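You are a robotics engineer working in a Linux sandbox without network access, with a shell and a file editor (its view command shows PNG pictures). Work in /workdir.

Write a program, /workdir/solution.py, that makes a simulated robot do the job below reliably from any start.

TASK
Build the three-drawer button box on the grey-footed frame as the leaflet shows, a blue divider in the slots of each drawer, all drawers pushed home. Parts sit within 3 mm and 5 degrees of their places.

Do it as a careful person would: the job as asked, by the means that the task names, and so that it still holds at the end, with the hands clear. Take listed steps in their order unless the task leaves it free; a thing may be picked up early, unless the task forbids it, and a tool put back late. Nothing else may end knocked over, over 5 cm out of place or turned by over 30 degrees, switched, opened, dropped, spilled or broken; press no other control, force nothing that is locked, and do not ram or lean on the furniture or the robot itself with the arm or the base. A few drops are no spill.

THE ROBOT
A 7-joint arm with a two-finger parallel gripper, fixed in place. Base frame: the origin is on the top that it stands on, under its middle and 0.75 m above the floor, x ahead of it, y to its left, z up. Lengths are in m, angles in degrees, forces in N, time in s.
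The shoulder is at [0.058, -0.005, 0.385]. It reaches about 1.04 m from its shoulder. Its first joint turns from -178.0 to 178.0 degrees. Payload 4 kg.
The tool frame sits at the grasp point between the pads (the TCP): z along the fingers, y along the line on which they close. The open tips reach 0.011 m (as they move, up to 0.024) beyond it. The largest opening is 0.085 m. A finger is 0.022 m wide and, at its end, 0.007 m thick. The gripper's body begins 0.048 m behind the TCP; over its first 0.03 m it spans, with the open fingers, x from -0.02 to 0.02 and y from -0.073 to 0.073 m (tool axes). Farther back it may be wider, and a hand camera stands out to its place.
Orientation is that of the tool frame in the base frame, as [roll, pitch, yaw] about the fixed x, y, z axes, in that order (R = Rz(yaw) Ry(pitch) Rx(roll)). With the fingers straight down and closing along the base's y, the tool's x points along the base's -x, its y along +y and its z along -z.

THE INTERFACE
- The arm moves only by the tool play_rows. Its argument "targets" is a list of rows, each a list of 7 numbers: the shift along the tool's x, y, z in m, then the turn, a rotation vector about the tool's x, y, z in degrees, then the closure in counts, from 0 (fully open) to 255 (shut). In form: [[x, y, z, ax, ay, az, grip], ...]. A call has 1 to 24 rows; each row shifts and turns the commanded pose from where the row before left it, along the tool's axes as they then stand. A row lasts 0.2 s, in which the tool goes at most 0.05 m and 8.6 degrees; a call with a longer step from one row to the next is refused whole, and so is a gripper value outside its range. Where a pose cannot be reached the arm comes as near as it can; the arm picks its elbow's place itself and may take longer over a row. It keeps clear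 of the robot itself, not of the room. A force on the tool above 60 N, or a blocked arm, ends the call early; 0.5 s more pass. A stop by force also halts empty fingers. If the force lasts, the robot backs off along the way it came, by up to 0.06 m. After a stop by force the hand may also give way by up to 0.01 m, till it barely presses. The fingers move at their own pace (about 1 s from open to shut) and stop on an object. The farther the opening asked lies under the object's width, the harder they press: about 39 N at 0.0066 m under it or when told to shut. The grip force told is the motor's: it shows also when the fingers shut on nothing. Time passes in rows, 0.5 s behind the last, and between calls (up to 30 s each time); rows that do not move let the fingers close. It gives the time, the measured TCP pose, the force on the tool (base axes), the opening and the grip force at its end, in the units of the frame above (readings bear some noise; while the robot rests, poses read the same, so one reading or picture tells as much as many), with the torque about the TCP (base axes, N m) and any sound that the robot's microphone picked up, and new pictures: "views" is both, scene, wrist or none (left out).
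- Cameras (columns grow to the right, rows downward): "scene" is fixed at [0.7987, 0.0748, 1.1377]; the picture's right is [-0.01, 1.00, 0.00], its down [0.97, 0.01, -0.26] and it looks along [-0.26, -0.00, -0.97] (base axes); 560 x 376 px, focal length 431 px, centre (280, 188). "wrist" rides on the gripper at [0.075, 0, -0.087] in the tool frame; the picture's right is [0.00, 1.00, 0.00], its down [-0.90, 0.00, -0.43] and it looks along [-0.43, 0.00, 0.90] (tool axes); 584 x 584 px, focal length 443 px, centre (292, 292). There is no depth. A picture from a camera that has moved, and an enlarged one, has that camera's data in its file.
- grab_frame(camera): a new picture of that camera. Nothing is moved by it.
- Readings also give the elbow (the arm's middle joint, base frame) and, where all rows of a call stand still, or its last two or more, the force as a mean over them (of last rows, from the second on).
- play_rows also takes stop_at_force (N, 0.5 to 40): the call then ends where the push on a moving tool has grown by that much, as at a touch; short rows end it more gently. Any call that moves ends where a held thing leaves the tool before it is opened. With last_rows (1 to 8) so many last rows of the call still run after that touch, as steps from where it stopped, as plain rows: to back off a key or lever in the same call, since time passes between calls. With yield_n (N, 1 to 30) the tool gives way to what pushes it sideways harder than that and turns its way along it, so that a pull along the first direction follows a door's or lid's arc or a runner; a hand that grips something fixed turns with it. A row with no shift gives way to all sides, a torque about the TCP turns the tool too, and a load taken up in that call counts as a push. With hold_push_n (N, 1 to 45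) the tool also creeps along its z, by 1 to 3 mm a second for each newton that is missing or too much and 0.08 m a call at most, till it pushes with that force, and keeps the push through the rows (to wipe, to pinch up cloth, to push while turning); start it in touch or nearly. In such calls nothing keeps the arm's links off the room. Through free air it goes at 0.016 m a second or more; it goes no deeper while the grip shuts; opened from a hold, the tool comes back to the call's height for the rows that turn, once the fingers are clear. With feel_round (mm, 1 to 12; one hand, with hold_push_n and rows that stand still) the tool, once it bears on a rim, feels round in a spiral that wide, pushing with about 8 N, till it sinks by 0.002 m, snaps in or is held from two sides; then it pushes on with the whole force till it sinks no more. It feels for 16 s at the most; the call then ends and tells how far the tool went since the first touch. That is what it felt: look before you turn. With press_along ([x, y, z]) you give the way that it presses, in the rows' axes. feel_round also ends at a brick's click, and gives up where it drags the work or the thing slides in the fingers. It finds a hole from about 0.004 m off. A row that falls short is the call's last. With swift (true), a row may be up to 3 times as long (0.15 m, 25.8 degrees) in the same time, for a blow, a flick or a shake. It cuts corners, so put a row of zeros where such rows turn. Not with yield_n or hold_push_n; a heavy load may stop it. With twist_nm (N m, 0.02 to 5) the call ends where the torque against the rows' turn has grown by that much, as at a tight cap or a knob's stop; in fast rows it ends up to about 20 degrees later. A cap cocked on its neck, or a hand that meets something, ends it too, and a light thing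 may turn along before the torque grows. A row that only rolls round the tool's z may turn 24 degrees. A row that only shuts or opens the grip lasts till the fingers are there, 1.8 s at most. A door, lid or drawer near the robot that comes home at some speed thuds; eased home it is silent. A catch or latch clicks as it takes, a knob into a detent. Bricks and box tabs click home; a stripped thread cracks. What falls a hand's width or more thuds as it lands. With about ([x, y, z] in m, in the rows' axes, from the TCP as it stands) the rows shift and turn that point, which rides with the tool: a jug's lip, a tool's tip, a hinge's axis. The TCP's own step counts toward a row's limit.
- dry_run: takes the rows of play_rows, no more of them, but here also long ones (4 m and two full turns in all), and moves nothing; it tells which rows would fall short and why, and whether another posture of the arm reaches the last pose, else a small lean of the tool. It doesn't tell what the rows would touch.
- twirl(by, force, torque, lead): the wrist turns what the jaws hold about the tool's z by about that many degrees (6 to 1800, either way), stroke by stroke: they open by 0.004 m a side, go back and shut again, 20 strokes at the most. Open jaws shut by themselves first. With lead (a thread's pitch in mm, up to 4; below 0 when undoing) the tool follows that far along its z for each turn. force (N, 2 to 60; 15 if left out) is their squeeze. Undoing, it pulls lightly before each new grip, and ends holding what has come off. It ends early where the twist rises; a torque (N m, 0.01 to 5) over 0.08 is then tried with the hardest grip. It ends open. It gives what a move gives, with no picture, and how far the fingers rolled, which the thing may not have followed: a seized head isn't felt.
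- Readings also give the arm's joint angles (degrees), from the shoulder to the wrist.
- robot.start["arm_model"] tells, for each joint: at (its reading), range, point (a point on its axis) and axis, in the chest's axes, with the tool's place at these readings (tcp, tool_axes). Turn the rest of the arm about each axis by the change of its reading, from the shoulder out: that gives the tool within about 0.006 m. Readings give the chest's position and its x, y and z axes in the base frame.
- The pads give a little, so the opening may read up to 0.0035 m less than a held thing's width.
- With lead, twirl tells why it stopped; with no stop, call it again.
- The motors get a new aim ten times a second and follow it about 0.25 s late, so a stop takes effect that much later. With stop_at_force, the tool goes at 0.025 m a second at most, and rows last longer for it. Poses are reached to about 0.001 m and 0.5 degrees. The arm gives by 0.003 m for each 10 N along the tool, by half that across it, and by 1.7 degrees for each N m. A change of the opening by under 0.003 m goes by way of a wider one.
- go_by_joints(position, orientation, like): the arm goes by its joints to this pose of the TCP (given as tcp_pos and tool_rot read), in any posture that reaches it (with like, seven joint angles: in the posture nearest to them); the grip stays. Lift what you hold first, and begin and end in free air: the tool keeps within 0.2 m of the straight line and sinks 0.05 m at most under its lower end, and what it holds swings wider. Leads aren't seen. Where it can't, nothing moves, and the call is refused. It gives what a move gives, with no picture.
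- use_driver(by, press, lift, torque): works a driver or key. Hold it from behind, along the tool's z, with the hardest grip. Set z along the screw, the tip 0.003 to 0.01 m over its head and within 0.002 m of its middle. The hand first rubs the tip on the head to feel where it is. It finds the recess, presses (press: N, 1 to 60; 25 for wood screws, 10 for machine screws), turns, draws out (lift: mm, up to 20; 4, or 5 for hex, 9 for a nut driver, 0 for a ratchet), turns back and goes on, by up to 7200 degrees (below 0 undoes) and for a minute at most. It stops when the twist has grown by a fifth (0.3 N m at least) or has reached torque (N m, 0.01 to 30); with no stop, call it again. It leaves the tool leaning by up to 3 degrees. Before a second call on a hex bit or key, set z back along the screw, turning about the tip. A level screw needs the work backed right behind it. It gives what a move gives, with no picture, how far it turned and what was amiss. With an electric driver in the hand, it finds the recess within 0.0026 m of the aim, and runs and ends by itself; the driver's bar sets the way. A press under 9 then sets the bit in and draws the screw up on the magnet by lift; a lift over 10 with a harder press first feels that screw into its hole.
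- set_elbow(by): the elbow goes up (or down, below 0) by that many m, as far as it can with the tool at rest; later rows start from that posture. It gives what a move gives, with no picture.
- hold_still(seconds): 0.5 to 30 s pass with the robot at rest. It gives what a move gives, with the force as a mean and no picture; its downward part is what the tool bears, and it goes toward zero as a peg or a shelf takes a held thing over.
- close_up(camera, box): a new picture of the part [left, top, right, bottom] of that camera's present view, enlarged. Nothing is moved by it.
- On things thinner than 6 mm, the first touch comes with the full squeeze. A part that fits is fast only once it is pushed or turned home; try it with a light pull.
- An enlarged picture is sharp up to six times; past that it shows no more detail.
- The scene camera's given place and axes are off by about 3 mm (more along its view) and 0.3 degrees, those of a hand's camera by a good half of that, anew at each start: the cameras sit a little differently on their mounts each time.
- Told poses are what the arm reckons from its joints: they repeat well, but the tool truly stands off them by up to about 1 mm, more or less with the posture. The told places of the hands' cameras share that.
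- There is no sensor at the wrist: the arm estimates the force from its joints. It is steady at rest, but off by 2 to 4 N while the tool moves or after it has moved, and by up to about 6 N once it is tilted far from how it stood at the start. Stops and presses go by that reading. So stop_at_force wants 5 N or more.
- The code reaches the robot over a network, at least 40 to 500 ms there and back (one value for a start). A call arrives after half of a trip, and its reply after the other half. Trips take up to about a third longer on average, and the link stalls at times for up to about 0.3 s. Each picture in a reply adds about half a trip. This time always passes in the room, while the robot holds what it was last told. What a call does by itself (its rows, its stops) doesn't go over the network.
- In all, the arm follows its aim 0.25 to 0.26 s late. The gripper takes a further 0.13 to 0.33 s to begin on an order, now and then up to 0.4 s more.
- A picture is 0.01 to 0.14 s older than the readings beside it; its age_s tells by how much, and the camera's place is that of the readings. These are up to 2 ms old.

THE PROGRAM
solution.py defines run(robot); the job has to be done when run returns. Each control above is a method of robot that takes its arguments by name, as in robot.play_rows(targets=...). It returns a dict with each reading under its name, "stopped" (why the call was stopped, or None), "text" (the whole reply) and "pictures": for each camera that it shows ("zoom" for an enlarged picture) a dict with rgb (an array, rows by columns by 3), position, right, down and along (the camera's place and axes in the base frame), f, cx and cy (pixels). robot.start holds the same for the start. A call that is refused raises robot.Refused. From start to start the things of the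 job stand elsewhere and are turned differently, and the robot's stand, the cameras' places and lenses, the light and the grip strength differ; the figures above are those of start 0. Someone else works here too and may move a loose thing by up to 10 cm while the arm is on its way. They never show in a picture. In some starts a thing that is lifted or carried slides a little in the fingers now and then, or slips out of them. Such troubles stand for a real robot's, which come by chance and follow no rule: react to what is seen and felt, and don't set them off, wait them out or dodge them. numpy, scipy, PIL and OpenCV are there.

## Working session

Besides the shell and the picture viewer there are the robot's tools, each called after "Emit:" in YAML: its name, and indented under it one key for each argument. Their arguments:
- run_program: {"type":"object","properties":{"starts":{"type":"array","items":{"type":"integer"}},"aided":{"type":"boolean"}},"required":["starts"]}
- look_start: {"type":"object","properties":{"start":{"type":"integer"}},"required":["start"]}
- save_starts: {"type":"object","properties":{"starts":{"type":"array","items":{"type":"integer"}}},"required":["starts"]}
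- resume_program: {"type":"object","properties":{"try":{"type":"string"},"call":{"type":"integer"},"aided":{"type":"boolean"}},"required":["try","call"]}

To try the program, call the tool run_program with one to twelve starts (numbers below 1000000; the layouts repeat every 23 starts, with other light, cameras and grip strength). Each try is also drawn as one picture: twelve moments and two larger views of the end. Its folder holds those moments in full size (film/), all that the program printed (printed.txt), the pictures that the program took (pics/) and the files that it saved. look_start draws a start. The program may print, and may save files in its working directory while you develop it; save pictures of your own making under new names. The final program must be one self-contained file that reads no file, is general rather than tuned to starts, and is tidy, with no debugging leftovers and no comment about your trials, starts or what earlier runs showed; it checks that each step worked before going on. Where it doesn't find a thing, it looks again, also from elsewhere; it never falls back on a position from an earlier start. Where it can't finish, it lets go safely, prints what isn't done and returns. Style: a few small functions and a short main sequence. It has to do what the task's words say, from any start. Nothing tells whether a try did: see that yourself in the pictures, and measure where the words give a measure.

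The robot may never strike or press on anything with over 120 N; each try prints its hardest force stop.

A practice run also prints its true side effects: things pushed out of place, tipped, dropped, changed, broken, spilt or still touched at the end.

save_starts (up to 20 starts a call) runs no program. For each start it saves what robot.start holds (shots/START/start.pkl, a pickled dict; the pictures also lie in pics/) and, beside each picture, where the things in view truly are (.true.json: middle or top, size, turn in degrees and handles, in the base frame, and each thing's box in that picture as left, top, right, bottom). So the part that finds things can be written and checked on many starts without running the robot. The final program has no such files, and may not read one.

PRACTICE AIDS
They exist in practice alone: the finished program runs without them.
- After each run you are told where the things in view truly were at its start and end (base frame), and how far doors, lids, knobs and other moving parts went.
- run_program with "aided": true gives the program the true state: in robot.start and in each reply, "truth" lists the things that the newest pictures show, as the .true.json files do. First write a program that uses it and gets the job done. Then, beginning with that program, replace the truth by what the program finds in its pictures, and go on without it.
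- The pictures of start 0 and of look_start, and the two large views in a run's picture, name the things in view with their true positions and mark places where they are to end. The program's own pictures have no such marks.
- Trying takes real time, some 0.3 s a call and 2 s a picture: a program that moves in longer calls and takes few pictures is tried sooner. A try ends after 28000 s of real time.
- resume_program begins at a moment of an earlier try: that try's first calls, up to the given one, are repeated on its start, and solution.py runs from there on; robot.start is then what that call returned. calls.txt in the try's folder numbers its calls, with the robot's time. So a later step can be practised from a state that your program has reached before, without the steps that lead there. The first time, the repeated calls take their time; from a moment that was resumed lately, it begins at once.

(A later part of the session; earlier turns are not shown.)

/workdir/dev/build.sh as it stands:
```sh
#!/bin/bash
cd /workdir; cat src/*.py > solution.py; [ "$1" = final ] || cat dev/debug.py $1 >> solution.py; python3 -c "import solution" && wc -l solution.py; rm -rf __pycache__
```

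View /workdir/runs/053_start146/film.png

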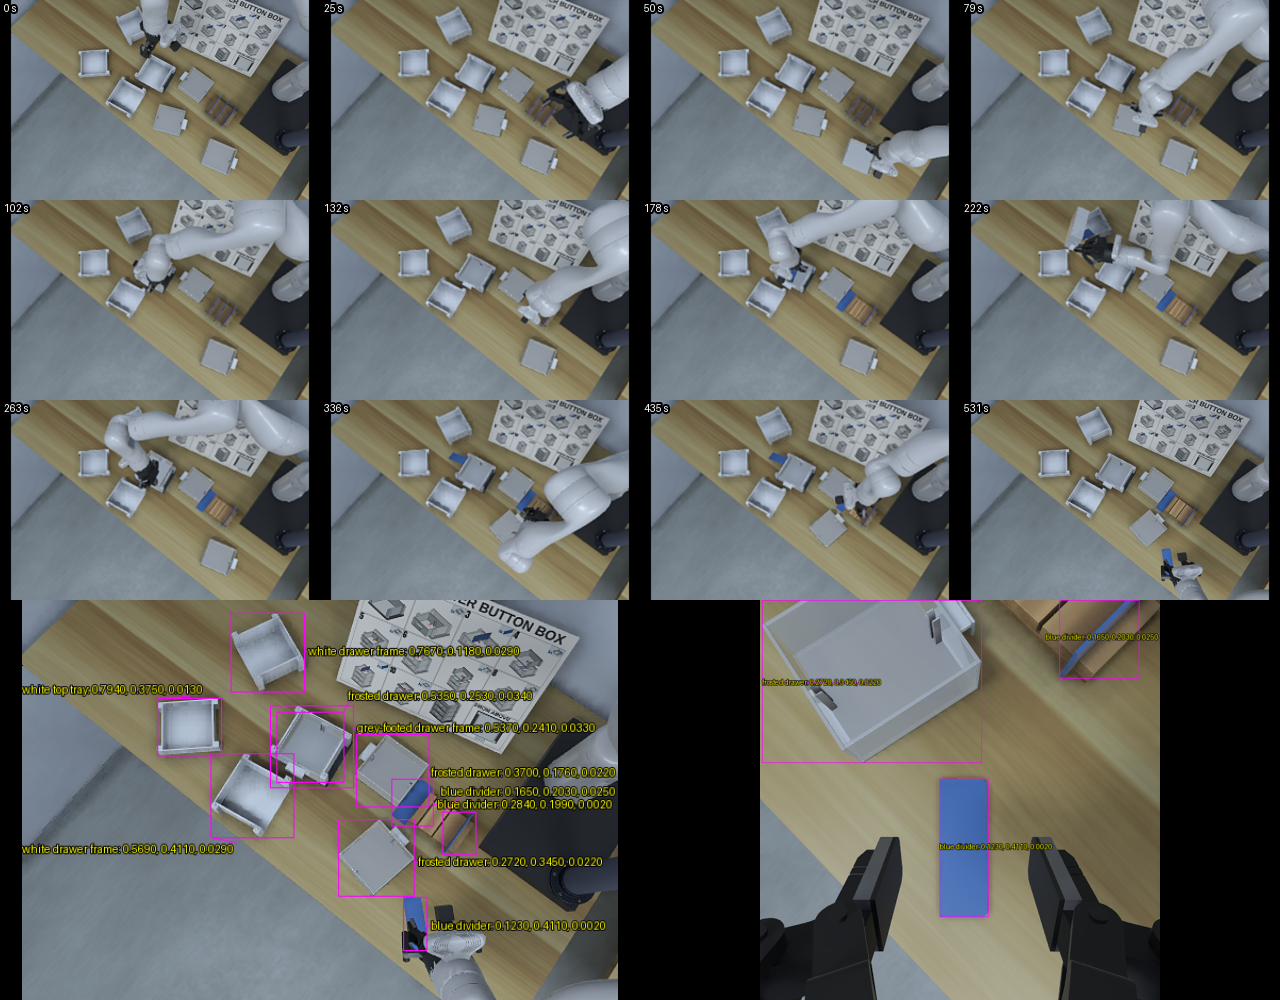

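```bash
cd /workdir && grep 'sight base\|sight frame\|refresh base\|refresh frame\|attempt\|Step\|STOP' runs/053_start144/dbg.txt | cut -c1-180 | head -60; echo; cut -c1-190 runs/053_start149/dbg.txt | awk '/attempt 8 tray/{f=1} f' | grep -v 'elbow' | head -70
```

```text
[   0.0 c0] attempt 0 drawer
[  64.1 c32]    v19 sight base share 0.93 n 188 d [ 5.1 -0.8 -0. ] [-0.12, -0.12, -0.17] [387.2 149.4   8. ] yaw 132.09 tilt 0.12,-0.12
[  88.3 c45]    v22 refresh base share 0.88 n 298 d [ 0.3  0.8 -0.4] [0.01, -0.08, 0.1] [386.4 149.1   7.5] yaw 132.19 tilt 0.20,-0.11
[  88.3 c45] attempt 1 divider
[ 118.4 c62]    v24 sight base share 0.97 n 206 d [-0.1  0.3  0.1] [0.04, -0.05, 0.03] [386.3 148.8   7.6] yaw 132.22 tilt 0.25,-0.07
[ 138.7 c75]    v27 refresh base share 0.91 n 269 d [ 0.1  0.1 -0.2] [-0.0, 0.06, 0.02] [386.2 148.9   7.4] yaw 132.24 tilt 0.19,-0.07
[ 138.7 c75] attempt 2 frame
[ 145.8 c79]    v28 sight frame share 0.96 n 338 d [ 5.1  0.6 -0.5] [-0.15, -0.07, -0.18] [ 401.6 -146.6   -0.5] yaw 118.03 tilt 0.07,-0.15
[ 159.8 c87]    v30 sight base share 0.92 n 202 d [-0.3  0.  -0. ] [0.16, 0.45, 0.02] [386.4 148.6   7.4] yaw 132.26 tilt -0.26,0.09
[ 164.1 c90]    v31 refresh base share 0.75 n 80 d [ 0.  -0.1 -0. ] [-0.02, -0.02, 0.04] [386.4 148.7   7.3] yaw 132.30 tilt -0.24,0.08
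[ 169.8 c94]    STOP stopped in row 7: the force on the tool changed by as much a [0.3, -1.8, 0.5] [0.3465, 0.1921, 0.0998] [30.3, 39.1, -5.1, 125.8, 13.6, 15.9, -5.2]
[ 176.3 c99]    v33 sight frame share 0.95 n 357 d [-0.3 -0.4 -1.5] [-0.21, -0.36, -0.01] [386.3 149.   57.5] yaw 132.20 tilt 0.06,-0.03
[ 176.3 c99] attempt 3 drawer
[ 200.3 c113]    v36 sight frame share 0.98 n 143 d [ 0.3  0.1 -0. ] [0.05, -0.33, 0.04] [386.1 149.   57.4] yaw 132.26 tilt 0.20,0.08
[ 224.1 c126]    v39 refresh frame share 0.97 n 199 d [-0.1  0.6  0. ] [-0.01, 0.0, 0.11] [385.6 148.6  57.4] yaw 132.37 tilt 0.19,0.07
[ 224.1 c126] attempt 4 divider
[ 251.6 c141]    v41 sight frame share 0.97 n 190 d [-0.1 -0.3 -0. ] [-0.13, -0.02, 0.03] [385.9 148.7  57.4] yaw 132.40 tilt 0.21,-0.05
[ 271.8 c154]    v44 refresh frame share 0.84 n 198 d [ 0.  -0.3 -0.2] [0.02, 0.01, -0.04] [386.1 148.9  57.1] yaw 132.35 tilt 0.21,-0.04
[ 271.8 c154] attempt 5 frame
[ 279.0 c158]    v45 sight frame share 0.91 n 372 d [-0.3  0.   1.1] [-0.13, -0.04, 0.12] [268.5   5.8  -0.7] yaw 48.17 tilt -0.15,-0.01
[ 293.9 c166]    v47 sight frame share 0.97 n 147 d [-0.   0.7  0.5] [-0.0, -0.08, 0.05] [385.5 148.4  57.6] yaw 132.40 tilt 0.29,-0.04
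[ 303.9 c173]    STOP stopped in row 7: the force on the tool changed by as much a [-4.5, -4.1, 1.6] [0.4297, 0.11, 0.1568] [19.1, 50.4, -7.6, 87.6, 14.5, 72.9, 8.6]
[ 310.2 c178]    v50 sight frame share 0.88 n 409 d [ 0.3 -0.4 -0.7] [0.26, -0.44, -0.19] [385.7 148.6 107.6] yaw 132.22 tilt 0.21,-0.04
[ 310.2 c178] attempt 6 drawer
[ 347.0 c195] attempt 6 drawer
Step 7: the drawer has moved in the fingers
[ 398.4 c220]    STOP stopped in row 8: the force on the tool changed by as much a [-1.6, -1.9, 0.1] [0.5039, -0.002, 0.0629] [2.1, 49.1, 4.6, 107.3, -10.8, 24.2, 11.0]
[ 399.5 c221] attempt 6 drawer
[ 421.6 c234]    v58 sight frame share 0.89 n 164 d [ 6.  -6.6  0.4] [0.02, 0.13, 6.01] [386.5 157.5 108. ] yaw 138.20 tilt 0.14,-0.02
[ 446.0 c247]    v61 refresh frame share 0.96 n 195 d [ 0.3  0.3 -0.2] [-0.01, -0.0, -0.29] [386.1 157.5 107.8] yaw 137.91 tilt 0.15,-0.04
[ 446.0 c247] attempt 7 divider
[ 468.2 c259]    v63 sight frame share 0.96 n 245 d [-0.5  0.2 -0.4] [-0.09, 0.04, -0.01] [386.3 156.9 107.4] yaw 137.91 tilt 0.11,-0.12
[ 488.5 c272]    v66 refresh frame share 0.95 n 210 d [-0.1  0.6  0.1] [0.01, 0.1, -0.12] [386.  156.5 107.5] yaw 137.79 tilt 0.01,-0.12
[ 488.5 c272] attempt 8 tray
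[ 514.2 c285]    v69 sight frame share 0.78 n 139 d [ 0.2 -0.2 -0.1] [0.03, -0.03, -0.04] [386.  156.8 107.4] yaw 137.75 tilt 0.04,-0.09
[ 518.0 c288]    v70 refresh frame share 0.57 n 65 d [ 0.1 -0.2  0.1] [0.0, 0.04, -0.08] [386.1 157.  107.5] yaw 137.67 tilt -0.00,-0.08

[ 522.8 c261] attempt 8 tray
[ 522.8 c261] fetch tray [948.8 319.2   0. ] yaw -33.01 tilt -0.00,0.00 at [-58.   -9.9  32.7] down [ 0.5  0.5 -0.7] roll 10 w 3 dip 0 cost 18.1 joints [33.8 47.6  7.  77.5 24.3 69.7 55.6]
[ 530.2 c264]    v58 sight tray share 0.90 n 294 d [-1.5  5.5 -1.7] [-0.09, -0.08, 0.02] [950.5 324.6  -1.7] yaw -32.99 tilt 0.08,-0.09
[ 530.2 c264]    fetch error tray 6.0 [-1.5  5.5 -1.7] [-0.1 -0.1  0. ]
Step 9: the tray lies otherwise than it seemed
[ 530.2 c264] recover put_back False w 17.9
[ 531.8 c265] attempt 8 tray
[ 531.8 c265] fetch tray [950.5 324.6  -1.7] yaw -32.99 tilt 0.08,-0.09 at [-29.9 -58.5  32.7] down [ 0.7 -0.2 -0.7] roll 20 w 3 dip 0 cost 21.4 joints [  4.7  86.1 -23.6  27.8 -15.5  34.3  
[ 547.3 c273]    v59 sight tray share 0.90 n 318 d [ 0.4 -0.1  0.1] [0.27, 0.44, 0.17] [950.8 324.3  -1.6] yaw -32.82 tilt -0.36,0.17
[ 547.3 c273]    fetch error tray 1.1 [ 0.4 -0.1  0.1] [0.3 0.4 0.2]
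[ 552.2 c275]    ease 42 left [-0.6  0.4  0.1] [ 0.2  0.2 -0.1] F [0.8, -0.7, 0.9]
[ 554.9 c277]    v60 fetch tray share 0.94 n 163 d [0. 0. 0.] [-0.34, 0.0, -0.12] [952.2 325.7  19. ] yaw -33.20 tilt -0.50,19.33
[ 554.9 c277]    v60 fetch tray share 0.98 n 153 d [ 1.2 -0.  -5.4] [-0.04, -0.46, -0.06] [948.7 326.2  23.1] yaw -33.03 tilt -0.92,19.27
[ 556.7 c278] insert tray pull 0 misses 0 w 2.8 joints [ 34.6  87.6  23.3  31.5  25.6  32.7 -99.8]
[ 567.4 c282]    v61 in_hand tray share 0.94 n 151 d [-0.1  0.1  0.9] [0.44, -0.03, 0.09] SLID 
[ 567.4 c282]    v61 sight frame share 0.91 n 170 d [ 0.5  1.2 -0.3] [0.0, 0.03, 0.02] [615.8 125.9 106.4] yaw 5.69 tilt -0.25,-0.26
[ 572.4 c285]    v62 in_hand tray share 0.97 n 151 d [-0.2 -0.   0.6] [-0.13, 0.15, -0.01] SLID 
[ 578.5 c289]    STOP stopped in row 5: the force on the tool changed by as much a [1.7, -0.9, 1.8] [0.596, 0.0657, 0.1974] [13.6, 36.6, 7.9, 130.7, 3.8, -32.2, -7.6]
[ 578.5 c289]    ease 13 left [ -0.8  -0.4 -12.3] [ 0.  -0.3 -0. ] F [1.7, -0.9, 1.8]
[ 579.4 c290]    v63 in_hand tray share 0.98 n 151 d [-0.2  0.1  0.7] [0.04, -0.05, -0.16] SLID 
[ 579.4 c290]    insert error tray 11.4 [-0.2 -0.2 10.9] [-0.4 -0.1  0.1]
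Step 9: the tray did not go home
[ 579.4 c290] recover put_back False w 3.2
[ 581.3 c291] attempt 8 tray
[ 581.3 c291] insert tray pull 0 misses 1 w 2.8 joints [ 14.3  32.2   8.4 130.1   3.6 -26.8  -7. ]
[ 586.1 c294]    v64 in_hand tray share 0.96 n 151 d [-0.  -0.1  0.5] [-0.11, -0.14, -0.13] SLID 
[ 586.1 c294]    v64 sight frame share 0.87 n 180 d [ 0.2  0.1 -0.1] [-0.03, 0.0, -0.14] [616.  125.9 106.3] yaw 5.55 tilt -0.25,-0.29
[ 591.0 c297]    v65 in_hand tray share 0.97 n 151 d [ 0.1 -0.   0.4] [-0.14, -0.23, 0.05] SLID 
[ 597.2 c301]    STOP stopped in row 5: the force on the tool changed by as much a [1.5, -2.1, 0.7] [0.5937, 0.065, 0.1958] [12.8, 36.9, 7.2, 131.2, 3.8, -33.1, -7.7]
[ 597.2 c301]    ease 14 left [ 0.5  0.3 -9.6] [-0.   0.1 -0.3] F [1.5, -2.1, 0.7]
[ 598.1 c302]    v66 in_hand tray share 0.95 n 151 d [-0.  0. -0.] [0.22, -0.0, 0.02]  
[ 598.1 c302]    insert error tray 8.9 [-1.1 -0.3  8.4] [ 0.2 -0.1  0.2]
Step 9: the tray did not go home
[ 598.1 c302] recover put_back False w 2.8
[ 599.9 c303] attempt 8 tray
[ 599.9 c303] insert tray pull 0 misses 2 w 2.8 joints [ 13.5  32.8   7.6 131.    3.4 -29.2  -7.1]
[ 604.7 c306]    v67 in_hand tray share 0.94 n 151 d [-0. -0. -0.] [-0.05, -0.0, -0.01]  
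[ 604.7 c306]    v67 sight frame share 0.89 n 192 d [-0.1 -0.   0.2] [-0.03, -0.02, -0.11] [615.9 125.9 106.5] yaw 5.44 tilt -0.23,-0.33
[ 609.7 c309]    v68 in_hand tray share 0.96 n 151 d [-0. -0. -0.] [-0.15, -0.0, -0.02]  
[ 615.6 c313]    STOP stopped in row 5: the force on the tool changed by as much a [1.6, -2.0, 2.5] [0.5955, 0.0656, 0.1974] [12.7, 36.7, 6.8, 131.0, 3.0, -32.9, -7.2]
[ 615.6 c313]    ease 14 left [ -0.7  -0.1 -11. ] [-0.1 -0.  -0.4] F [1.6, -2.0, 2.5]
[ 616.6 c314]    v69 in_hand tray share 0.98 n 151 d [-0.2  0.   0.6] [-0.02, -0.02, -0.04] SLID 
[ 616.6 c314]    insert error tray 10.4 [2.  0.1 9.8] [ 0.4 -0.  -0.2]
Step 9: the tray did not go home
[ 616.6 c314] recover put_back True w 2.8
[ 618.4 c315] set_down w 2.8
[ 636.5 c320]    ease 209 left [-3.5 -1.3 -1.9] [ 0.   0.  -0.2] F [-0.3, -0.8, 4.8]
[ 636.5 c320] let_go [524. 300.   0.] yaw 0.00 tilt 0.00,0.00 joints [ 48.3  65.7   0.8 124.9 -40.6 -52.6 -11.3] ideal [ 48.2  65.6   0.  124.    0.  -43.9 -48.4]
[ 638.3 c321] attempt 8 tray
[ 638.3 c321] fetch tray [524. 300.   0.] yaw 0.00 tilt 0.00,0.00 at [ 0.  58.5 32. ] down [ 0. -0. -1.] roll 0 w 3 dip 0 cost 2.0 joints [ 48.3  65.7   0.9 124.9 -40.7 -52.5 -11.2]
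[ 647.7 c325]    v70 sight tray share 0.93 n 323 d [ 4.6  2.  -1.1] [-0.02, 0.1, -0.21] [528.6 302.   -1.1] yaw -0.21 tilt -0.10,-0.02
[ 647.7 c325]    fetch error tray 5.4 [ 4.6  2.  -1.1] [-0.   0.1 -0.2]
[ 647.7 c325] park (0, 0)
[ 669.2 c329]    ease 41 left [-0.6 -0.4 -0.7] [-0.2 -0.1  0.1] F [0.5, 0.2, 2.0]
[ 671.7 c331]    v71 fetch tray share 0.82 n 127 d [0.  0.1 0. ] [0.32, 0.0, -0.07] [528.9 302.6  -1.6] yaw -0.03 tilt -0.10,0.52
[ 671.7 c331]    v71 fetch tray share 0.97 n 128 d [ 0.3 -0.1  0.2] [-0.19, -0.08, 0.06] [529.1 302.5  -1.6] yaw -0.09 tilt -0.19,0.32
[ 673.5 c332] insert tray pull 0 misses 3 w 2.8 joints [ 40.7  61.6   6.6  73.9  -8.6  44.8 -31.5]
[ 680.0 c335]    v72 in_hand tray share 0.95 n 127 d [-0.   0.1 -0. ] [0.43, -0.0, 0.06]  
[ 680.0 c335]    v72 sight frame share 0.87 n 190 d [-0.5 -0.1  0.3] [0.03, 0.03, 0.37] [615.4 125.8 106.7] yaw 5.82 tilt -0.27,-0.29
[ 684.5 c338]    v73 in_hand tray share 0.97 n 127 d [-0. -0. -0.] [-0.03, 0.0, -0.04]  
[ 684.5 c338]    v73 refresh frame share 0.71 n 77 d [0.3 0.3 0.1] [0.01, -0.05, -0.09] [615.6 126.1 106.8] yaw 5.72 tilt -0.21,-0.28
[ 691.0 c342]    ease 15 left [-0.3  0.3 -1.3] [ 0.1 -0.1  0.2] F [0.5, 0.7, 3.9]
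[ 692.0 c343]    v74 in_hand tray share 0.92 n 127 d [ 0.1  0.  -0.4] [0.05, 0.21, -0.0] SLID 
[ 692.0 c343]    insert error tray 1.1 [-0.1 -0.4  0.7] [-0.  -0.3  0.2]
[ 692.0 c343] let_go [615.5 125.7 157.4] yaw 5.99 tilt 0.02,-0.32 joints [22.6 48.2  7.2 73.9 -5.3 58.4 -9. ] ideal [ 19.4  48.6   0.   72.8   0.   58.8 -13.4]
[ 698.1 c347]    v75 sight tray share 0.93 n 309 d [-0.5  0.3 -0.9] [0.1, 0.15, 0.08] [615.  125.9 156.5] yaw 6.07 tilt -0.13,-0.22
[ 698.1 c347]    confirm error tray 1.1 [-0.7 -0.1 -0.2] [ 0.  -0.   0.2]
[ 698.1 c347] recover put_back True w 17.9
[ 701.5 c349] END real 894 done 9
```

```bash
cd /workdir && cp -r src /tmp/src_v53 && dev/build.sh final && wc solution.py && awk 'length>120' solution.py | head && python3 -c "import ast;ast.parse(open('solution.py').read())" && grep -n -i -E "debug|dbg|open\(|pickle|truth|trial|start [0-9]" solution.py | head; grep -n "^def \|^class " solution.py | wc -l
```

```text
1675 solution.py
 1675 10695 82011 solution.py
128
```

Emit:
run_program:
  starts: [152,153,154,155,156,157,158,159,160,161]

```text
start 152: the program ran to its end; ended at 549 s after 280 calls; force stops 0; side effects: none; picture: runs/054_start152/film.png
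truly, at the start (base frame, m): grey-footed drawer frame middle [0.256, 0.29, 0.033], turned -104.0 degrees; white drawer frame middle [0.227, 0.08, 0.029], turned 76.0 degrees; white drawer frame middle [0.44, 0.237, 0.029], turned -15.0 degrees; white top tray middle [0.465, -0.052, 0.013], turned 94.0 degrees; frosted drawer middle [0.273, 0.492, 0.022], turned -70.0 degrees; blue divider middle [0.252, 0.605, 0.025], turned 90.0 degrees; frosted drawer middle [0.455, 0.573, 0.022], turned -83.0 degrees; blue divider middle [0.252, 0.645, 0.025], turned 90.0 degrees; frosted drawer middle [0.215, 0.789, 0.022], turned -53.0 degrees; blue divider middle [0.252, 0.685, 0.025], turned 90.0 degrees
truly, at the end (base frame, m): grey-footed drawer frame middle [0.258, 0.29, 0.033], turned -104.0 degrees; white drawer frame middle [0.256, 0.29, 0.137], turned -104.0 degrees; white drawer frame middle [0.256, 0.29, 0.087], turned -104.0 degrees; white top tray middle [0.257, 0.29, 0.171], turned -104.0 degrees; frosted drawer middle [0.246, 0.293, 0.034], turned -104.0 degrees; blue divider middle [0.255, 0.291, 0.034], turned 76.0 degrees; frosted drawer middle [0.247, 0.294, 0.084], turned -104.0 degrees; blue divider middle [0.256, 0.291, 0.084], turned 77.0 degrees; frosted drawer middle [0.247, 0.293, 0.134], turned -104.0 degrees; blue divider middle [0.256, 0.29, 0.134], turned -104.0 degrees; leaflet middle [-0.008, 0.458, 0.133], turned 77.0 degrees
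Step 3: the frame has moved in the fingers

start 153: the program ran to its end; ended at 7167 s after 2583 calls; force stops 0; side effects: none; picture: runs/054_start153/film.png
truly, at the start (base frame, m): grey-footed drawer frame middle [0.345, 0.058, 0.033], turned 152.0 degrees; white drawer frame middle [0.515, -0.043, 0.029], turned 29.0 degrees; white drawer frame middle [0.351, -0.185, 0.029], turned 45.0 degrees; white top tray middle [0.145, -0.27, 0.013], turned -92.0 degrees; frosted drawer middle [0.527, 0.213, 0.022], turned 60.0 degrees; blue divider middle [0.606, 0.32, 0.025], turned 45.0 degrees; frosted drawer middle [0.683, 0.114, 0.022], turned -15.0 degrees; blue divider middle [0.634, 0.349, 0.025], turned 45.0 degrees; frosted drawer middle [0.82, 0.35, 0.022], turned 47.0 degrees; blue divider middle [0.662, 0.377, 0.025], turned 45.0 degrees; leaflet middle [0.367, 0.419, 0.133], turned 38.0 degrees
truly, at the end (base frame, m): grey-footed drawer frame middle [0.345, 0.055, 0.033], turned 152.0 degrees; white drawer frame middle [0.346, 0.056, 0.087], turned 152.0 degrees; white drawer frame middle [0.346, 0.056, 0.137], turned 152.0 degrees; white top tray middle [0.145, -0.27, 0.013], turned -92.0 degrees; frosted drawer middle [0.351, 0.065, 0.084], turned 152.0 degrees; frosted drawer middle [0.573, 0.255, 0.033], turned 79.0 degrees; blue divider middle [0.662, 0.377, 0.025], turned 45.0 degrees
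Step 7: stopped in row 9: the held thing left the tool; the commanded pose is now the measured one
No drawer can be taken as things lie
No drawer can be taken as things lie
Step 7: the drawer is not where it was
No drawer can be taken as things lie
Step 7: the drawer is not where it was
No drawer can be taken as things lie
No drawer can be taken as things lie
No drawer can be taken as things lie
Step 7: the drawer is not where it was
No drawer can be taken as things lie
Step 7: the drawer is not where it was
Step 7: the drawer is not where it was
Step 7: the drawer is not where it was
No drawer can be taken as things lie
Step 7: the drawer is not where it was
Step 7: the drawer is not where it was
Step 7: the drawer is not where it was
No drawer can be taken as things lie
Step 7: the drawer is not where it was
No drawer can be taken as things lie
No drawer can be taken as things lie
No drawer can be taken as things lie
Step 7: the drawer is not where it was
Not done: drawer, divider, tray

start 154: the program ran to its end; ended at 496 s after 276 calls; force stops 0; side effects: none; picture: runs/054_start154/film.png
truly, at the start (base frame, m): grey-footed drawer frame middle [0.531, 0.178, 0.033], turned 10.0 degrees; white drawer frame middle [0.723, 0.218, 0.029], turned 74.0 degrees; white drawer frame middle [0.658, 0.386, 0.029], turned -177.0 degrees; white top tray middle [0.936, 0.2, 0.013], turned -140.0 degrees; frosted drawer middle [0.347, 0.193, 0.022], turned 179.0 degrees; blue divider middle [0.245, 0.202, 0.025], turned 180.0 degrees; frosted drawer middle [0.45, 0.365, 0.022], turned 28.0 degrees; blue divider middle [0.205, 0.202, 0.025], turned 180.0 degrees; frosted drawer middle [0.146, 0.36, 0.022], turned 137.0 degrees; blue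 divider middle [0.165, 0.202, 0.025], turned 180.0 degrees; leaflet middle [0.454, -0.037, 0.133], turned 174.0 degrees
truly, at the end (base frame, m): grey-footed drawer frame middle [0.531, 0.179, 0.033], turned 10.0 degrees; white drawer frame middle [0.531, 0.178, 0.137], turned 10.0 degrees; white drawer frame middle [0.531, 0.178, 0.087], turned 10.0 degrees; white top tray middle [0.531, 0.178, 0.171], turned -170.0 degrees; frosted drawer middle [0.533, 0.168, 0.134], turned 10.0 degrees; blue divider middle [0.532, 0.177, 0.084], turned -170.0 degrees; blue divider middle [0.532, 0.177, 0.034], turned -170.0 degrees; frosted drawer middle [0.534, 0.168, 0.034], turned 10.0 degrees; blue divider middle [0.532, 0.177, 0.134], turned -170.0 degrees; leaflet middle [0.454, -0.037, 0.133], turned 174.0 degrees
Step 8: the divider lies otherwise than it seemed

start 155: the program ran to its end; ended at 637 s after 366 calls; force stops 0; side effects: none; picture: runs/054_start155/film.png
truly, at the start (base frame, m): grey-footed drawer frame middle [0.521, 0.209, 0.033], turned -179.0 degrees; white drawer frame middle [0.785, 0.395, 0.029], turned 88.0 degrees; white drawer frame middle [0.527, 0.373, 0.029], turned 86.0 degrees; white top tray middle [0.92, 0.179, 0.013], turned -9.0 degrees; frosted drawer middle [0.35, 0.142, 0.022], turned -98.0 degrees; blue divider middle [0.245, 0.202, 0.025], turned 180.0 degrees; frosted drawer middle [0.34, 0.379, 0.022], turned -154.0 degrees; blue divider middle [0.205, 0.202, 0.025], turned 180.0 degrees; frosted drawer middle [0.114, 0.368, 0.022], turned 83.0 degrees; blue divider middle [0.165, 0.202, 0.025], turned 180.0 degrees; leaflet middle [0.397, -0.084, 0.133], turned -171.0 degrees
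truly, at the end (base frame, m): grey-footed drawer frame middle [0.52, 0.206, 0.033], turned -179.0 degrees; white drawer frame middle [0.52, 0.207, 0.137], turned -179.0 degrees; white drawer frame middle [0.521, 0.207, 0.087], turned -179.0 degrees; white top tray middle [0.52, 0.207, 0.171], turned 1.0 degrees; frosted drawer middle [0.521, 0.217, 0.084], turned -179.0 degrees; blue divider middle [0.519, 0.209, 0.034], turned 1.0 degrees; frosted drawer middle [0.519, 0.218, 0.034], turned -179.0 degrees; blue divider middle [0.522, 0.208, 0.084], turned -179.0 degrees; frosted drawer middle [0.521, 0.217, 0.134], turned -179.0 degrees; blue divider middle [0.521, 0.209, 0.134], turned -179.0 degrees; leaflet middle [0.397, -0.084, 0.133], turned -171.0 degrees
Step 4: the drawer did not go home
Step 6: the frame did not go home
Step 8: the divider did not go home
Step 8: the divider did not go home
Step 9: the tray did not go home
Step 9: the tray has moved in the fingers

start 156: the program ran to its end; ended at 577 s after 318 calls; force stops 0; side effects: none; picture: runs/054_start156/film.png
truly, at the start (base frame, m): grey-footed drawer frame middle [0.256, 0.328, 0.033], turned 167.0 degrees; white drawer frame middle [0.203, 0.108, 0.029], turned -111.0 degrees; white drawer frame middle [0.435, 0.209, 0.029], turned 106.0 degrees; white top tray middle [0.42, -0.14, 0.013], turned 89.0 degrees; frosted drawer middle [0.242, 0.501, 0.022], turned -18.0 degrees; blue divider middle [0.252, 0.605, 0.025], turned 90.0 degrees; frosted drawer middle [0.428, 0.475, 0.022], turned -12.0 degrees; blue divider middle [0.252, 0.645, 0.025], turned 90.0 degrees; frosted drawer middle [0.415, 0.669, 0.022], turned 107.0 degrees; blue divider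 middle [0.252, 0.685, 0.025], turned 90.0 degrees
truly, at the end (base frame, m): grey-footed drawer frame middle [0.257, 0.325, 0.033], turned 168.0 degrees; white drawer frame middle [0.257, 0.327, 0.137], turned 168.0 degrees; white drawer frame middle [0.257, 0.327, 0.087], turned 168.0 degrees; white top tray middle [0.258, 0.327, 0.171], turned 168.0 degrees; frosted drawer middle [0.259, 0.337, 0.034], turned 168.0 degrees; frosted drawer middle [0.259, 0.337, 0.084], turned 168.0 degrees; blue divider middle [0.258, 0.328, 0.134], turned -12.0 degrees; frosted drawer middle [0.26, 0.337, 0.134], turned 168.0 degrees; leaflet middle [0.011, 0.484, 0.133], turned 96.0 degrees
Step 1: the drawer has moved in the fingers
Step 1: the drawer did not go home
Step 5: the divider lies otherwise than it seemed
Step 7: the drawer is not where it was
No divider can be taken as things lie

start 157: the program ran to its end; ended at 586 s after 271 calls; force stops 0; side effects: none; picture: runs/054_start157/film.png
truly, at the start (base frame, m): grey-footed drawer frame middle [0.328, 0.04, 0.033], turned -108.0 degrees; white drawer frame middle [0.537, -0.04, 0.029], turned 168.0 degrees; white drawer frame middle [0.387, -0.184, 0.029], turned -141.0 degrees; white top tray middle [0.143, -0.244, 0.013], turned 152.0 degrees; frosted drawer middle [0.564, 0.224, 0.022], turned 46.0 degrees; blue divider middle [0.606, 0.32, 0.025], turned 45.0 degrees; frosted drawer middle [0.691, 0.068, 0.022], turned 118.0 degrees; blue divider middle [0.634, 0.349, 0.025], turned 45.0 degrees; frosted drawer middle [0.811, 0.245, 0.022], turned 125.0 degrees; blue divider middle [0.662, 0.377, 0.025], turned 45.0 degrees; leaflet middle [0.281, 0.377, 0.133], turned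 48.0 degrees
truly, at the end (base frame, m): grey-footed drawer frame middle [0.33, 0.039, 0.033], turned -109.0 degrees; white drawer frame middle [0.328, 0.04, 0.087], turned -109.0 degrees; white drawer frame middle [0.329, 0.04, 0.137], turned -109.0 degrees; white top tray middle [0.329, 0.04, 0.171], turned -109.0 degrees; frosted drawer middle [0.319, 0.044, 0.034], turned -109.0 degrees; blue divider middle [0.328, 0.041, 0.084], turned -109.0 degrees; blue divider middle [0.328, 0.041, 0.034], turned -109.0 degrees; frosted drawer middle [0.319, 0.044, 0.084], turned -109.0 degrees; blue divider middle [0.328, 0.04, 0.134], turned -109.0 degrees; leaflet middle [0.281, 0.377, 0.133], turned 48.0 degrees

start 158: the program ran to its end; ended at 498 s after 270 calls; force stops 0; side effects: none; picture: runs/054_start158/film.png
truly, at the start (base frame, m): grey-footed drawer frame middle [0.242, 0.375, 0.033], turned -10.0 degrees; white drawer frame middle [0.223, 0.144, 0.029], turned 95.0 degrees; white drawer frame middle [0.443, 0.133, 0.029], turned 69.0 degrees; white top tray middle [0.341, -0.069, 0.013], turned 139.0 degrees; frosted drawer middle [0.446, 0.319, 0.022], turned 158.0 degrees; blue divider middle [0.252, 0.605, 0.025], turned 90.0 degrees; frosted drawer middle [0.442, 0.481, 0.022], turned 96.0 degrees; blue divider middle [0.252, 0.645, 0.025], turned 90.0 degrees; frosted drawer middle [0.418, 0.716, 0.022], turned -56.0 degrees; blue divider middle [0.252, 0.685, 0.025], turned 90.0 degrees; leaflet middle [-0.02, 0.455, 0.133], turned 75.0 degrees
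truly, at the end (base frame, m): grey-footed drawer frame middle [0.243, 0.377, 0.033], turned -10.0 degrees; white drawer frame middle [0.244, 0.375, 0.137], turned -10.0 degrees; white drawer frame middle [0.243, 0.375, 0.087], turned -10.0 degrees; white top tray middle [0.244, 0.376, 0.171], turned -10.0 degrees; blue divider middle [0.243, 0.374, 0.034], turned -10.0 degrees; frosted drawer middle [0.241, 0.365, 0.034], turned -10.0 degrees; blue divider middle [0.243, 0.375, 0.084], turned 170.0 degrees; frosted drawer middle [0.242, 0.365, 0.134], turned -10.0 degrees; blue divider middle [0.244, 0.375, 0.134], turned -10.0 degrees; leaflet middle [-0.02, 0.455, 0.133], turned 75.0 degrees

start 159: the program ran to its end; ended at 474 s after 267 calls; force stops 0; side effects: none; picture: runs/054_start159/film.png
truly, at the start (base frame, m): grey-footed drawer frame middle [0.577, 0.236, 0.033], turned 172.0 degrees; white drawer frame middle [0.748, 0.24, 0.029], turned 93.0 degrees; white drawer frame middle [0.564, 0.399, 0.029], turned 169.0 degrees; white top tray middle [0.973, 0.209, 0.013], turned 43.0 degrees; frosted drawer middle [0.342, 0.156, 0.022], turned 100.0 degrees; blue divider middle [0.245, 0.202, 0.025], turned -180.0 degrees; frosted drawer middle [0.384, 0.367, 0.022], turned -103.0 degrees; blue divider middle [0.205, 0.202, 0.025], turned -180.0 degrees; frosted drawer middle [0.186, 0.375, 0.022], turned 135.0 degrees; blue divider middle [0.165, 0.202, 0.025], turned -180.0 degrees; leaflet middle [0.459, -0.078, 0.133], turned 172.0 degrees
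truly, at the end (base frame, m): grey-footed drawer frame middle [0.577, 0.233, 0.033], turned 172.0 degrees; white drawer frame middle [0.577, 0.235, 0.137], turned 172.0 degrees; white drawer frame middle [0.577, 0.235, 0.087], turned 172.0 degrees; white top tray middle [0.577, 0.235, 0.171], turned -8.0 degrees; frosted drawer middle [0.579, 0.245, 0.134], turned 173.0 degrees; blue divider middle [0.578, 0.236, 0.084], turned 173.0 degrees; frosted drawer middle [0.579, 0.245, 0.084], turned 172.0 degrees; blue divider middle [0.579, 0.236, 0.034], turned 172.0 degrees; frosted drawer middle [0.58, 0.245, 0.034], turned 172.0 degrees; blue divider middle [0.578, 0.236, 0.134], turned 173.0 degrees; leaflet middle [0.459, -0.078, 0.133], turned 172.0 degrees

start 160: the program ran to its end; ended at 1643 s after 609 calls; force stops 0; side effects: none; picture: runs/054_start160/film.png
truly, at the start (base frame, m): grey-footed drawer frame middle [0.241, 0.261, 0.033], turned -178.0 degrees; white drawer frame middle [0.251, 0.08, 0.029], turned 102.0 degrees; white drawer frame middle [0.431, 0.137, 0.029], turned 175.0 degrees; white top tray middle [0.243, -0.15, 0.013], turned -158.0 degrees; frosted drawer middle [0.339, 0.476, 0.022], turned 68.0 degrees; blue divider middle [0.252, 0.605, 0.025], turned 90.0 degrees; frosted drawer middle [0.419, 0.306, 0.022], turned 80.0 degrees; blue divider middle [0.252, 0.645, 0.025], turned 90.0 degrees; frosted drawer middle [0.443, 0.739, 0.022], turned -49.0 degrees; blue divider middle [0.252, 0.685, 0.025], turned 90.0 degrees; leaflet middle [0.033, 0.576, 0.133], turned 87.0 degrees
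truly, at the end (base frame, m): grey-footed drawer frame middle [0.243, 0.262, 0.033], turned -179.0 degrees; white drawer frame middle [0.251, 0.08, 0.029], turned 102.0 degrees; white drawer frame middle [0.243, 0.264, 0.087], turned -179.0 degrees; white top tray middle [0.243, -0.15, 0.013], turned -158.0 degrees; frosted drawer middle [0.357, 0.362, 0.055], turned 22.0 degrees; frosted drawer middle [0.243, 0.274, 0.034], turned -179.0 degrees; blue divider middle [0.252, 0.645, 0.025], turned 90.0 degrees; frosted drawer middle [0.243, 0.274, 0.084], turned -179.0 degrees; blue divider middle [0.252, 0.685, 0.025], turned 90.0 degrees
Step 1: the drawer has moved in the fingers
Step 4: stopped in row 2: the held thing left the tool; the commanded pose is now the measured one
No divider can be taken as things lie
No divider can be taken as things lie
No divider can be taken as things lie
No divider can be taken as things lie
No divider can be taken as things lie
No divider can be taken as things lie
No divider can be taken as things lie
No divider can be taken as things lie
No divider can be taken as things lie
No divider can be taken as things lie
No divider can be taken as things lie
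No divider can be taken as things lie
No divider can be taken as things lie
No divider can be taken as things lie
No divider can be taken as things lie
No divider can be taken as things lie
No divider can be taken as things lie
No divider can be taken as things lie
No divider can be taken as things lie
No divider can be taken as things lie
No divider can be taken as things lie
No divider can be taken as things lie
No divider can be taken as things lie
No divider can be taken as things lie
No divider can be taken as things lie
Not done: divider, frame, drawer, divider, tray

start 161: the program ran to its end; ended at 481 s after 258 calls; force stops 0; side effects: none; picture: runs/054_start161/film.png
truly, at the start (base frame, m): grey-footed drawer frame middle [0.453, 0.131, 0.033], turned -33.0 degrees; white drawer frame middle [0.282, 0.015, 0.029], turned 152.0 degrees; white drawer frame middle [0.251, -0.193, 0.029], turned 133.0 degrees; white top tray middle [0.077, -0.293, 0.013], turned -152.0 degrees; frosted drawer middle [0.649, 0.378, 0.022], turned -132.0 degrees; blue divider middle [0.535, 0.25, 0.025], turned 45.0 degrees; frosted drawer middle [0.565, -0.033, 0.022], turned -59.0 degrees; blue divider middle [0.564, 0.278, 0.025], turned 45.0 degrees; frosted drawer middle [0.709, 0.15, 0.022], turned 7.0 degrees; blue divider middle [0.592, 0.306, 0.025], turned 45.0 degrees
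truly, at the end (base frame, m): grey-footed drawer frame middle [0.454, 0.132, 0.033], turned -33.0 degrees; white drawer frame middle [0.453, 0.131, 0.137], turned -33.0 degrees; white drawer frame middle [0.453, 0.131, 0.087], turned -33.0 degrees; white top tray middle [0.454, 0.131, 0.171], turned 147.0 degrees; frosted drawer middle [0.448, 0.123, 0.134], turned -33.0 degrees; blue divider middle [0.452, 0.131, 0.084], turned -33.0 degrees; blue divider middle [0.453, 0.131, 0.134], turned -33.0 degrees; frosted drawer middle [0.447, 0.122, 0.034], turned -33.0 degrees; blue divider middle [0.453, 0.13, 0.034], turned 147.0 degrees; leaflet middle [0.29, 0.372, 0.133], turned 57.0 degrees
```

```bash
cd /workdir && ls runs/054_start153 runs/054_start160 | head -30
```

```text
runs/054_start153:
calls.txt
film
film.png
pics
printed.txt
solution.py

runs/054_start160:
calls.txt
film
film.png
pics
printed.txt
solution.py
```

View /workdir/runs/054_start153/film.png

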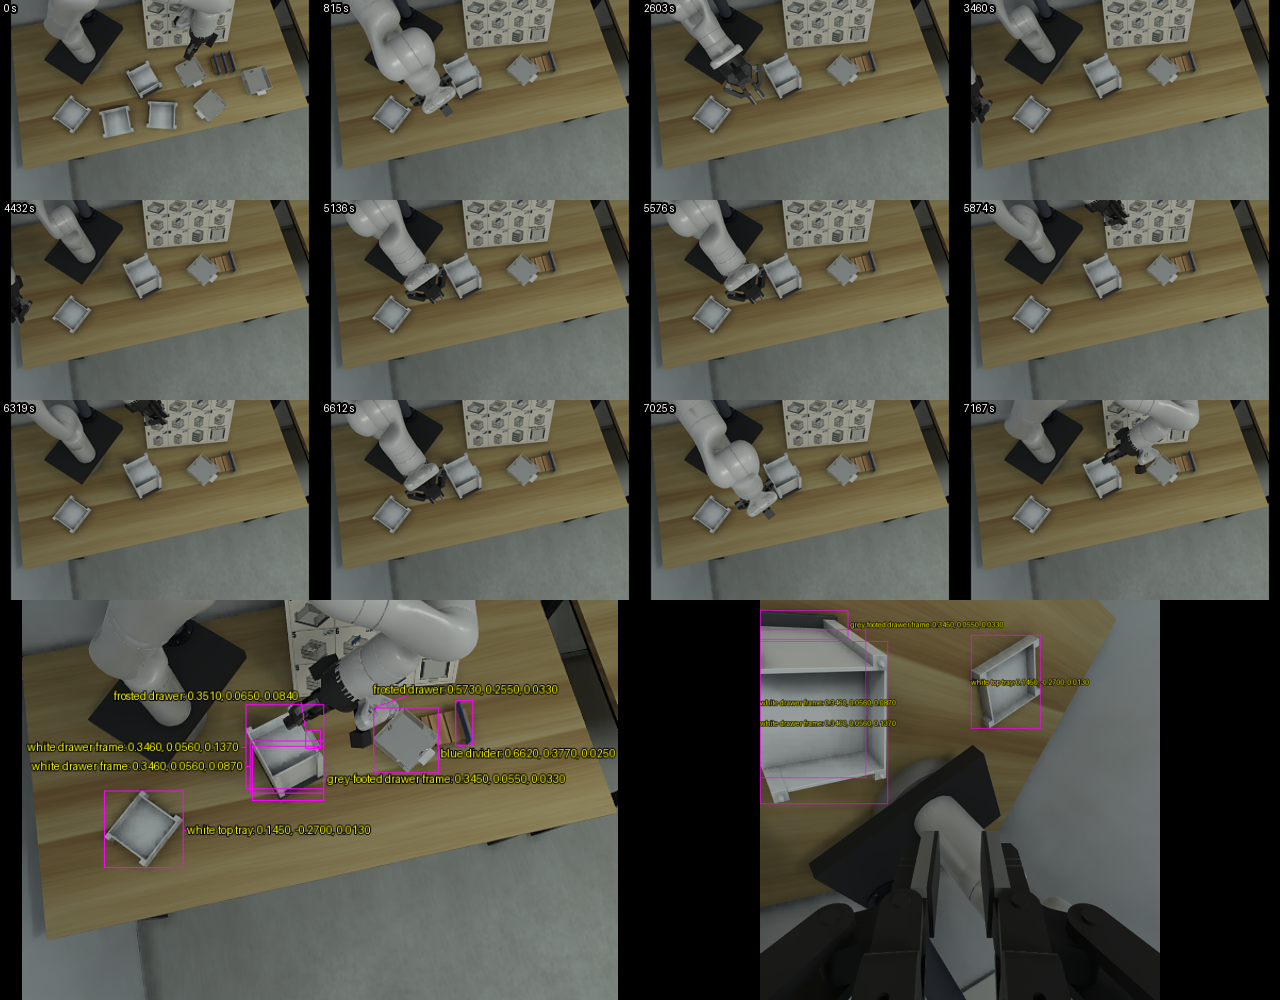

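View /workdir/runs/054_start160/film.png

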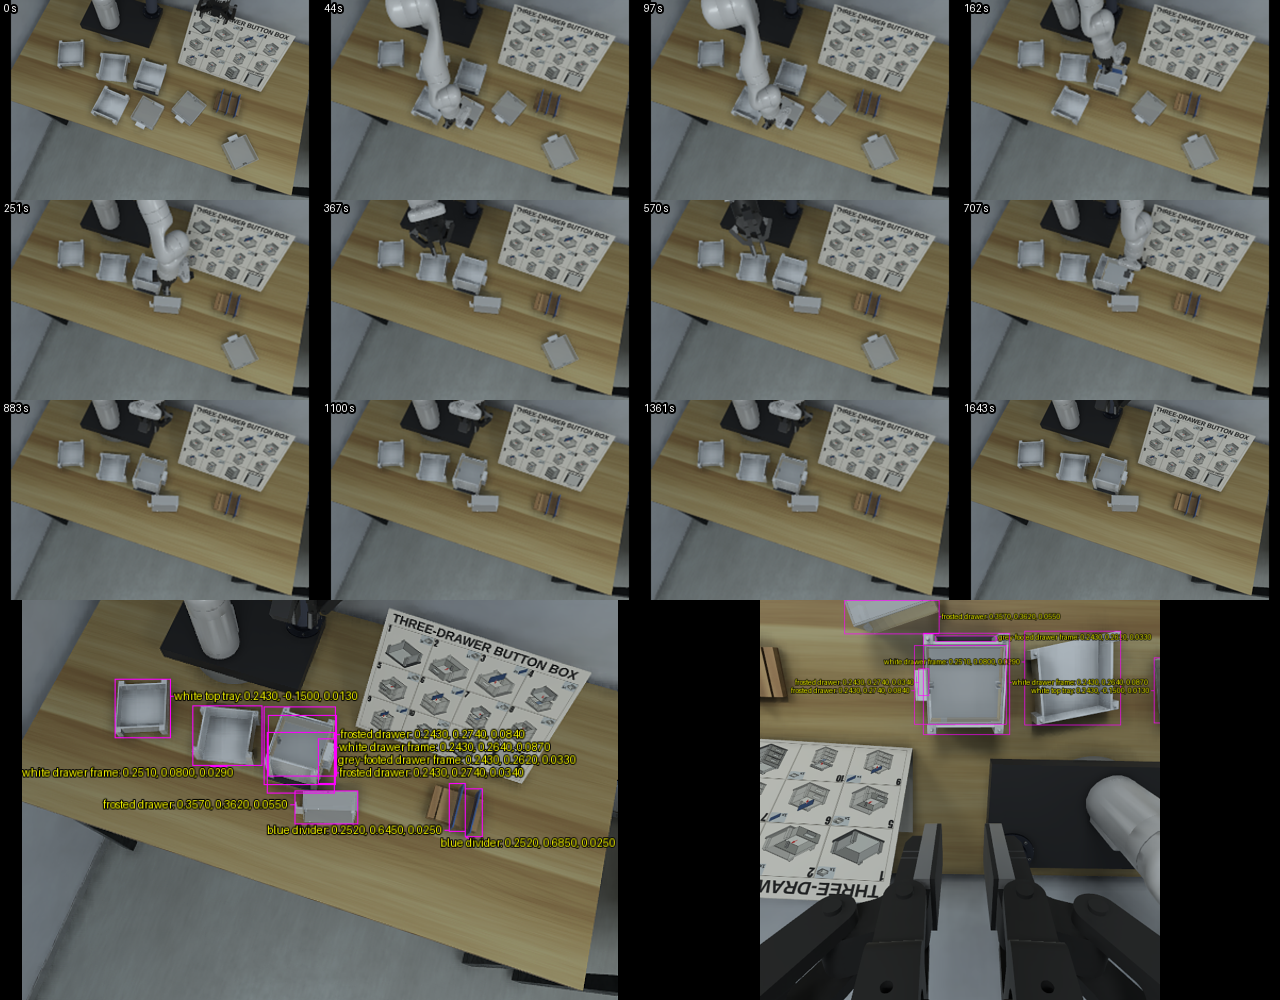

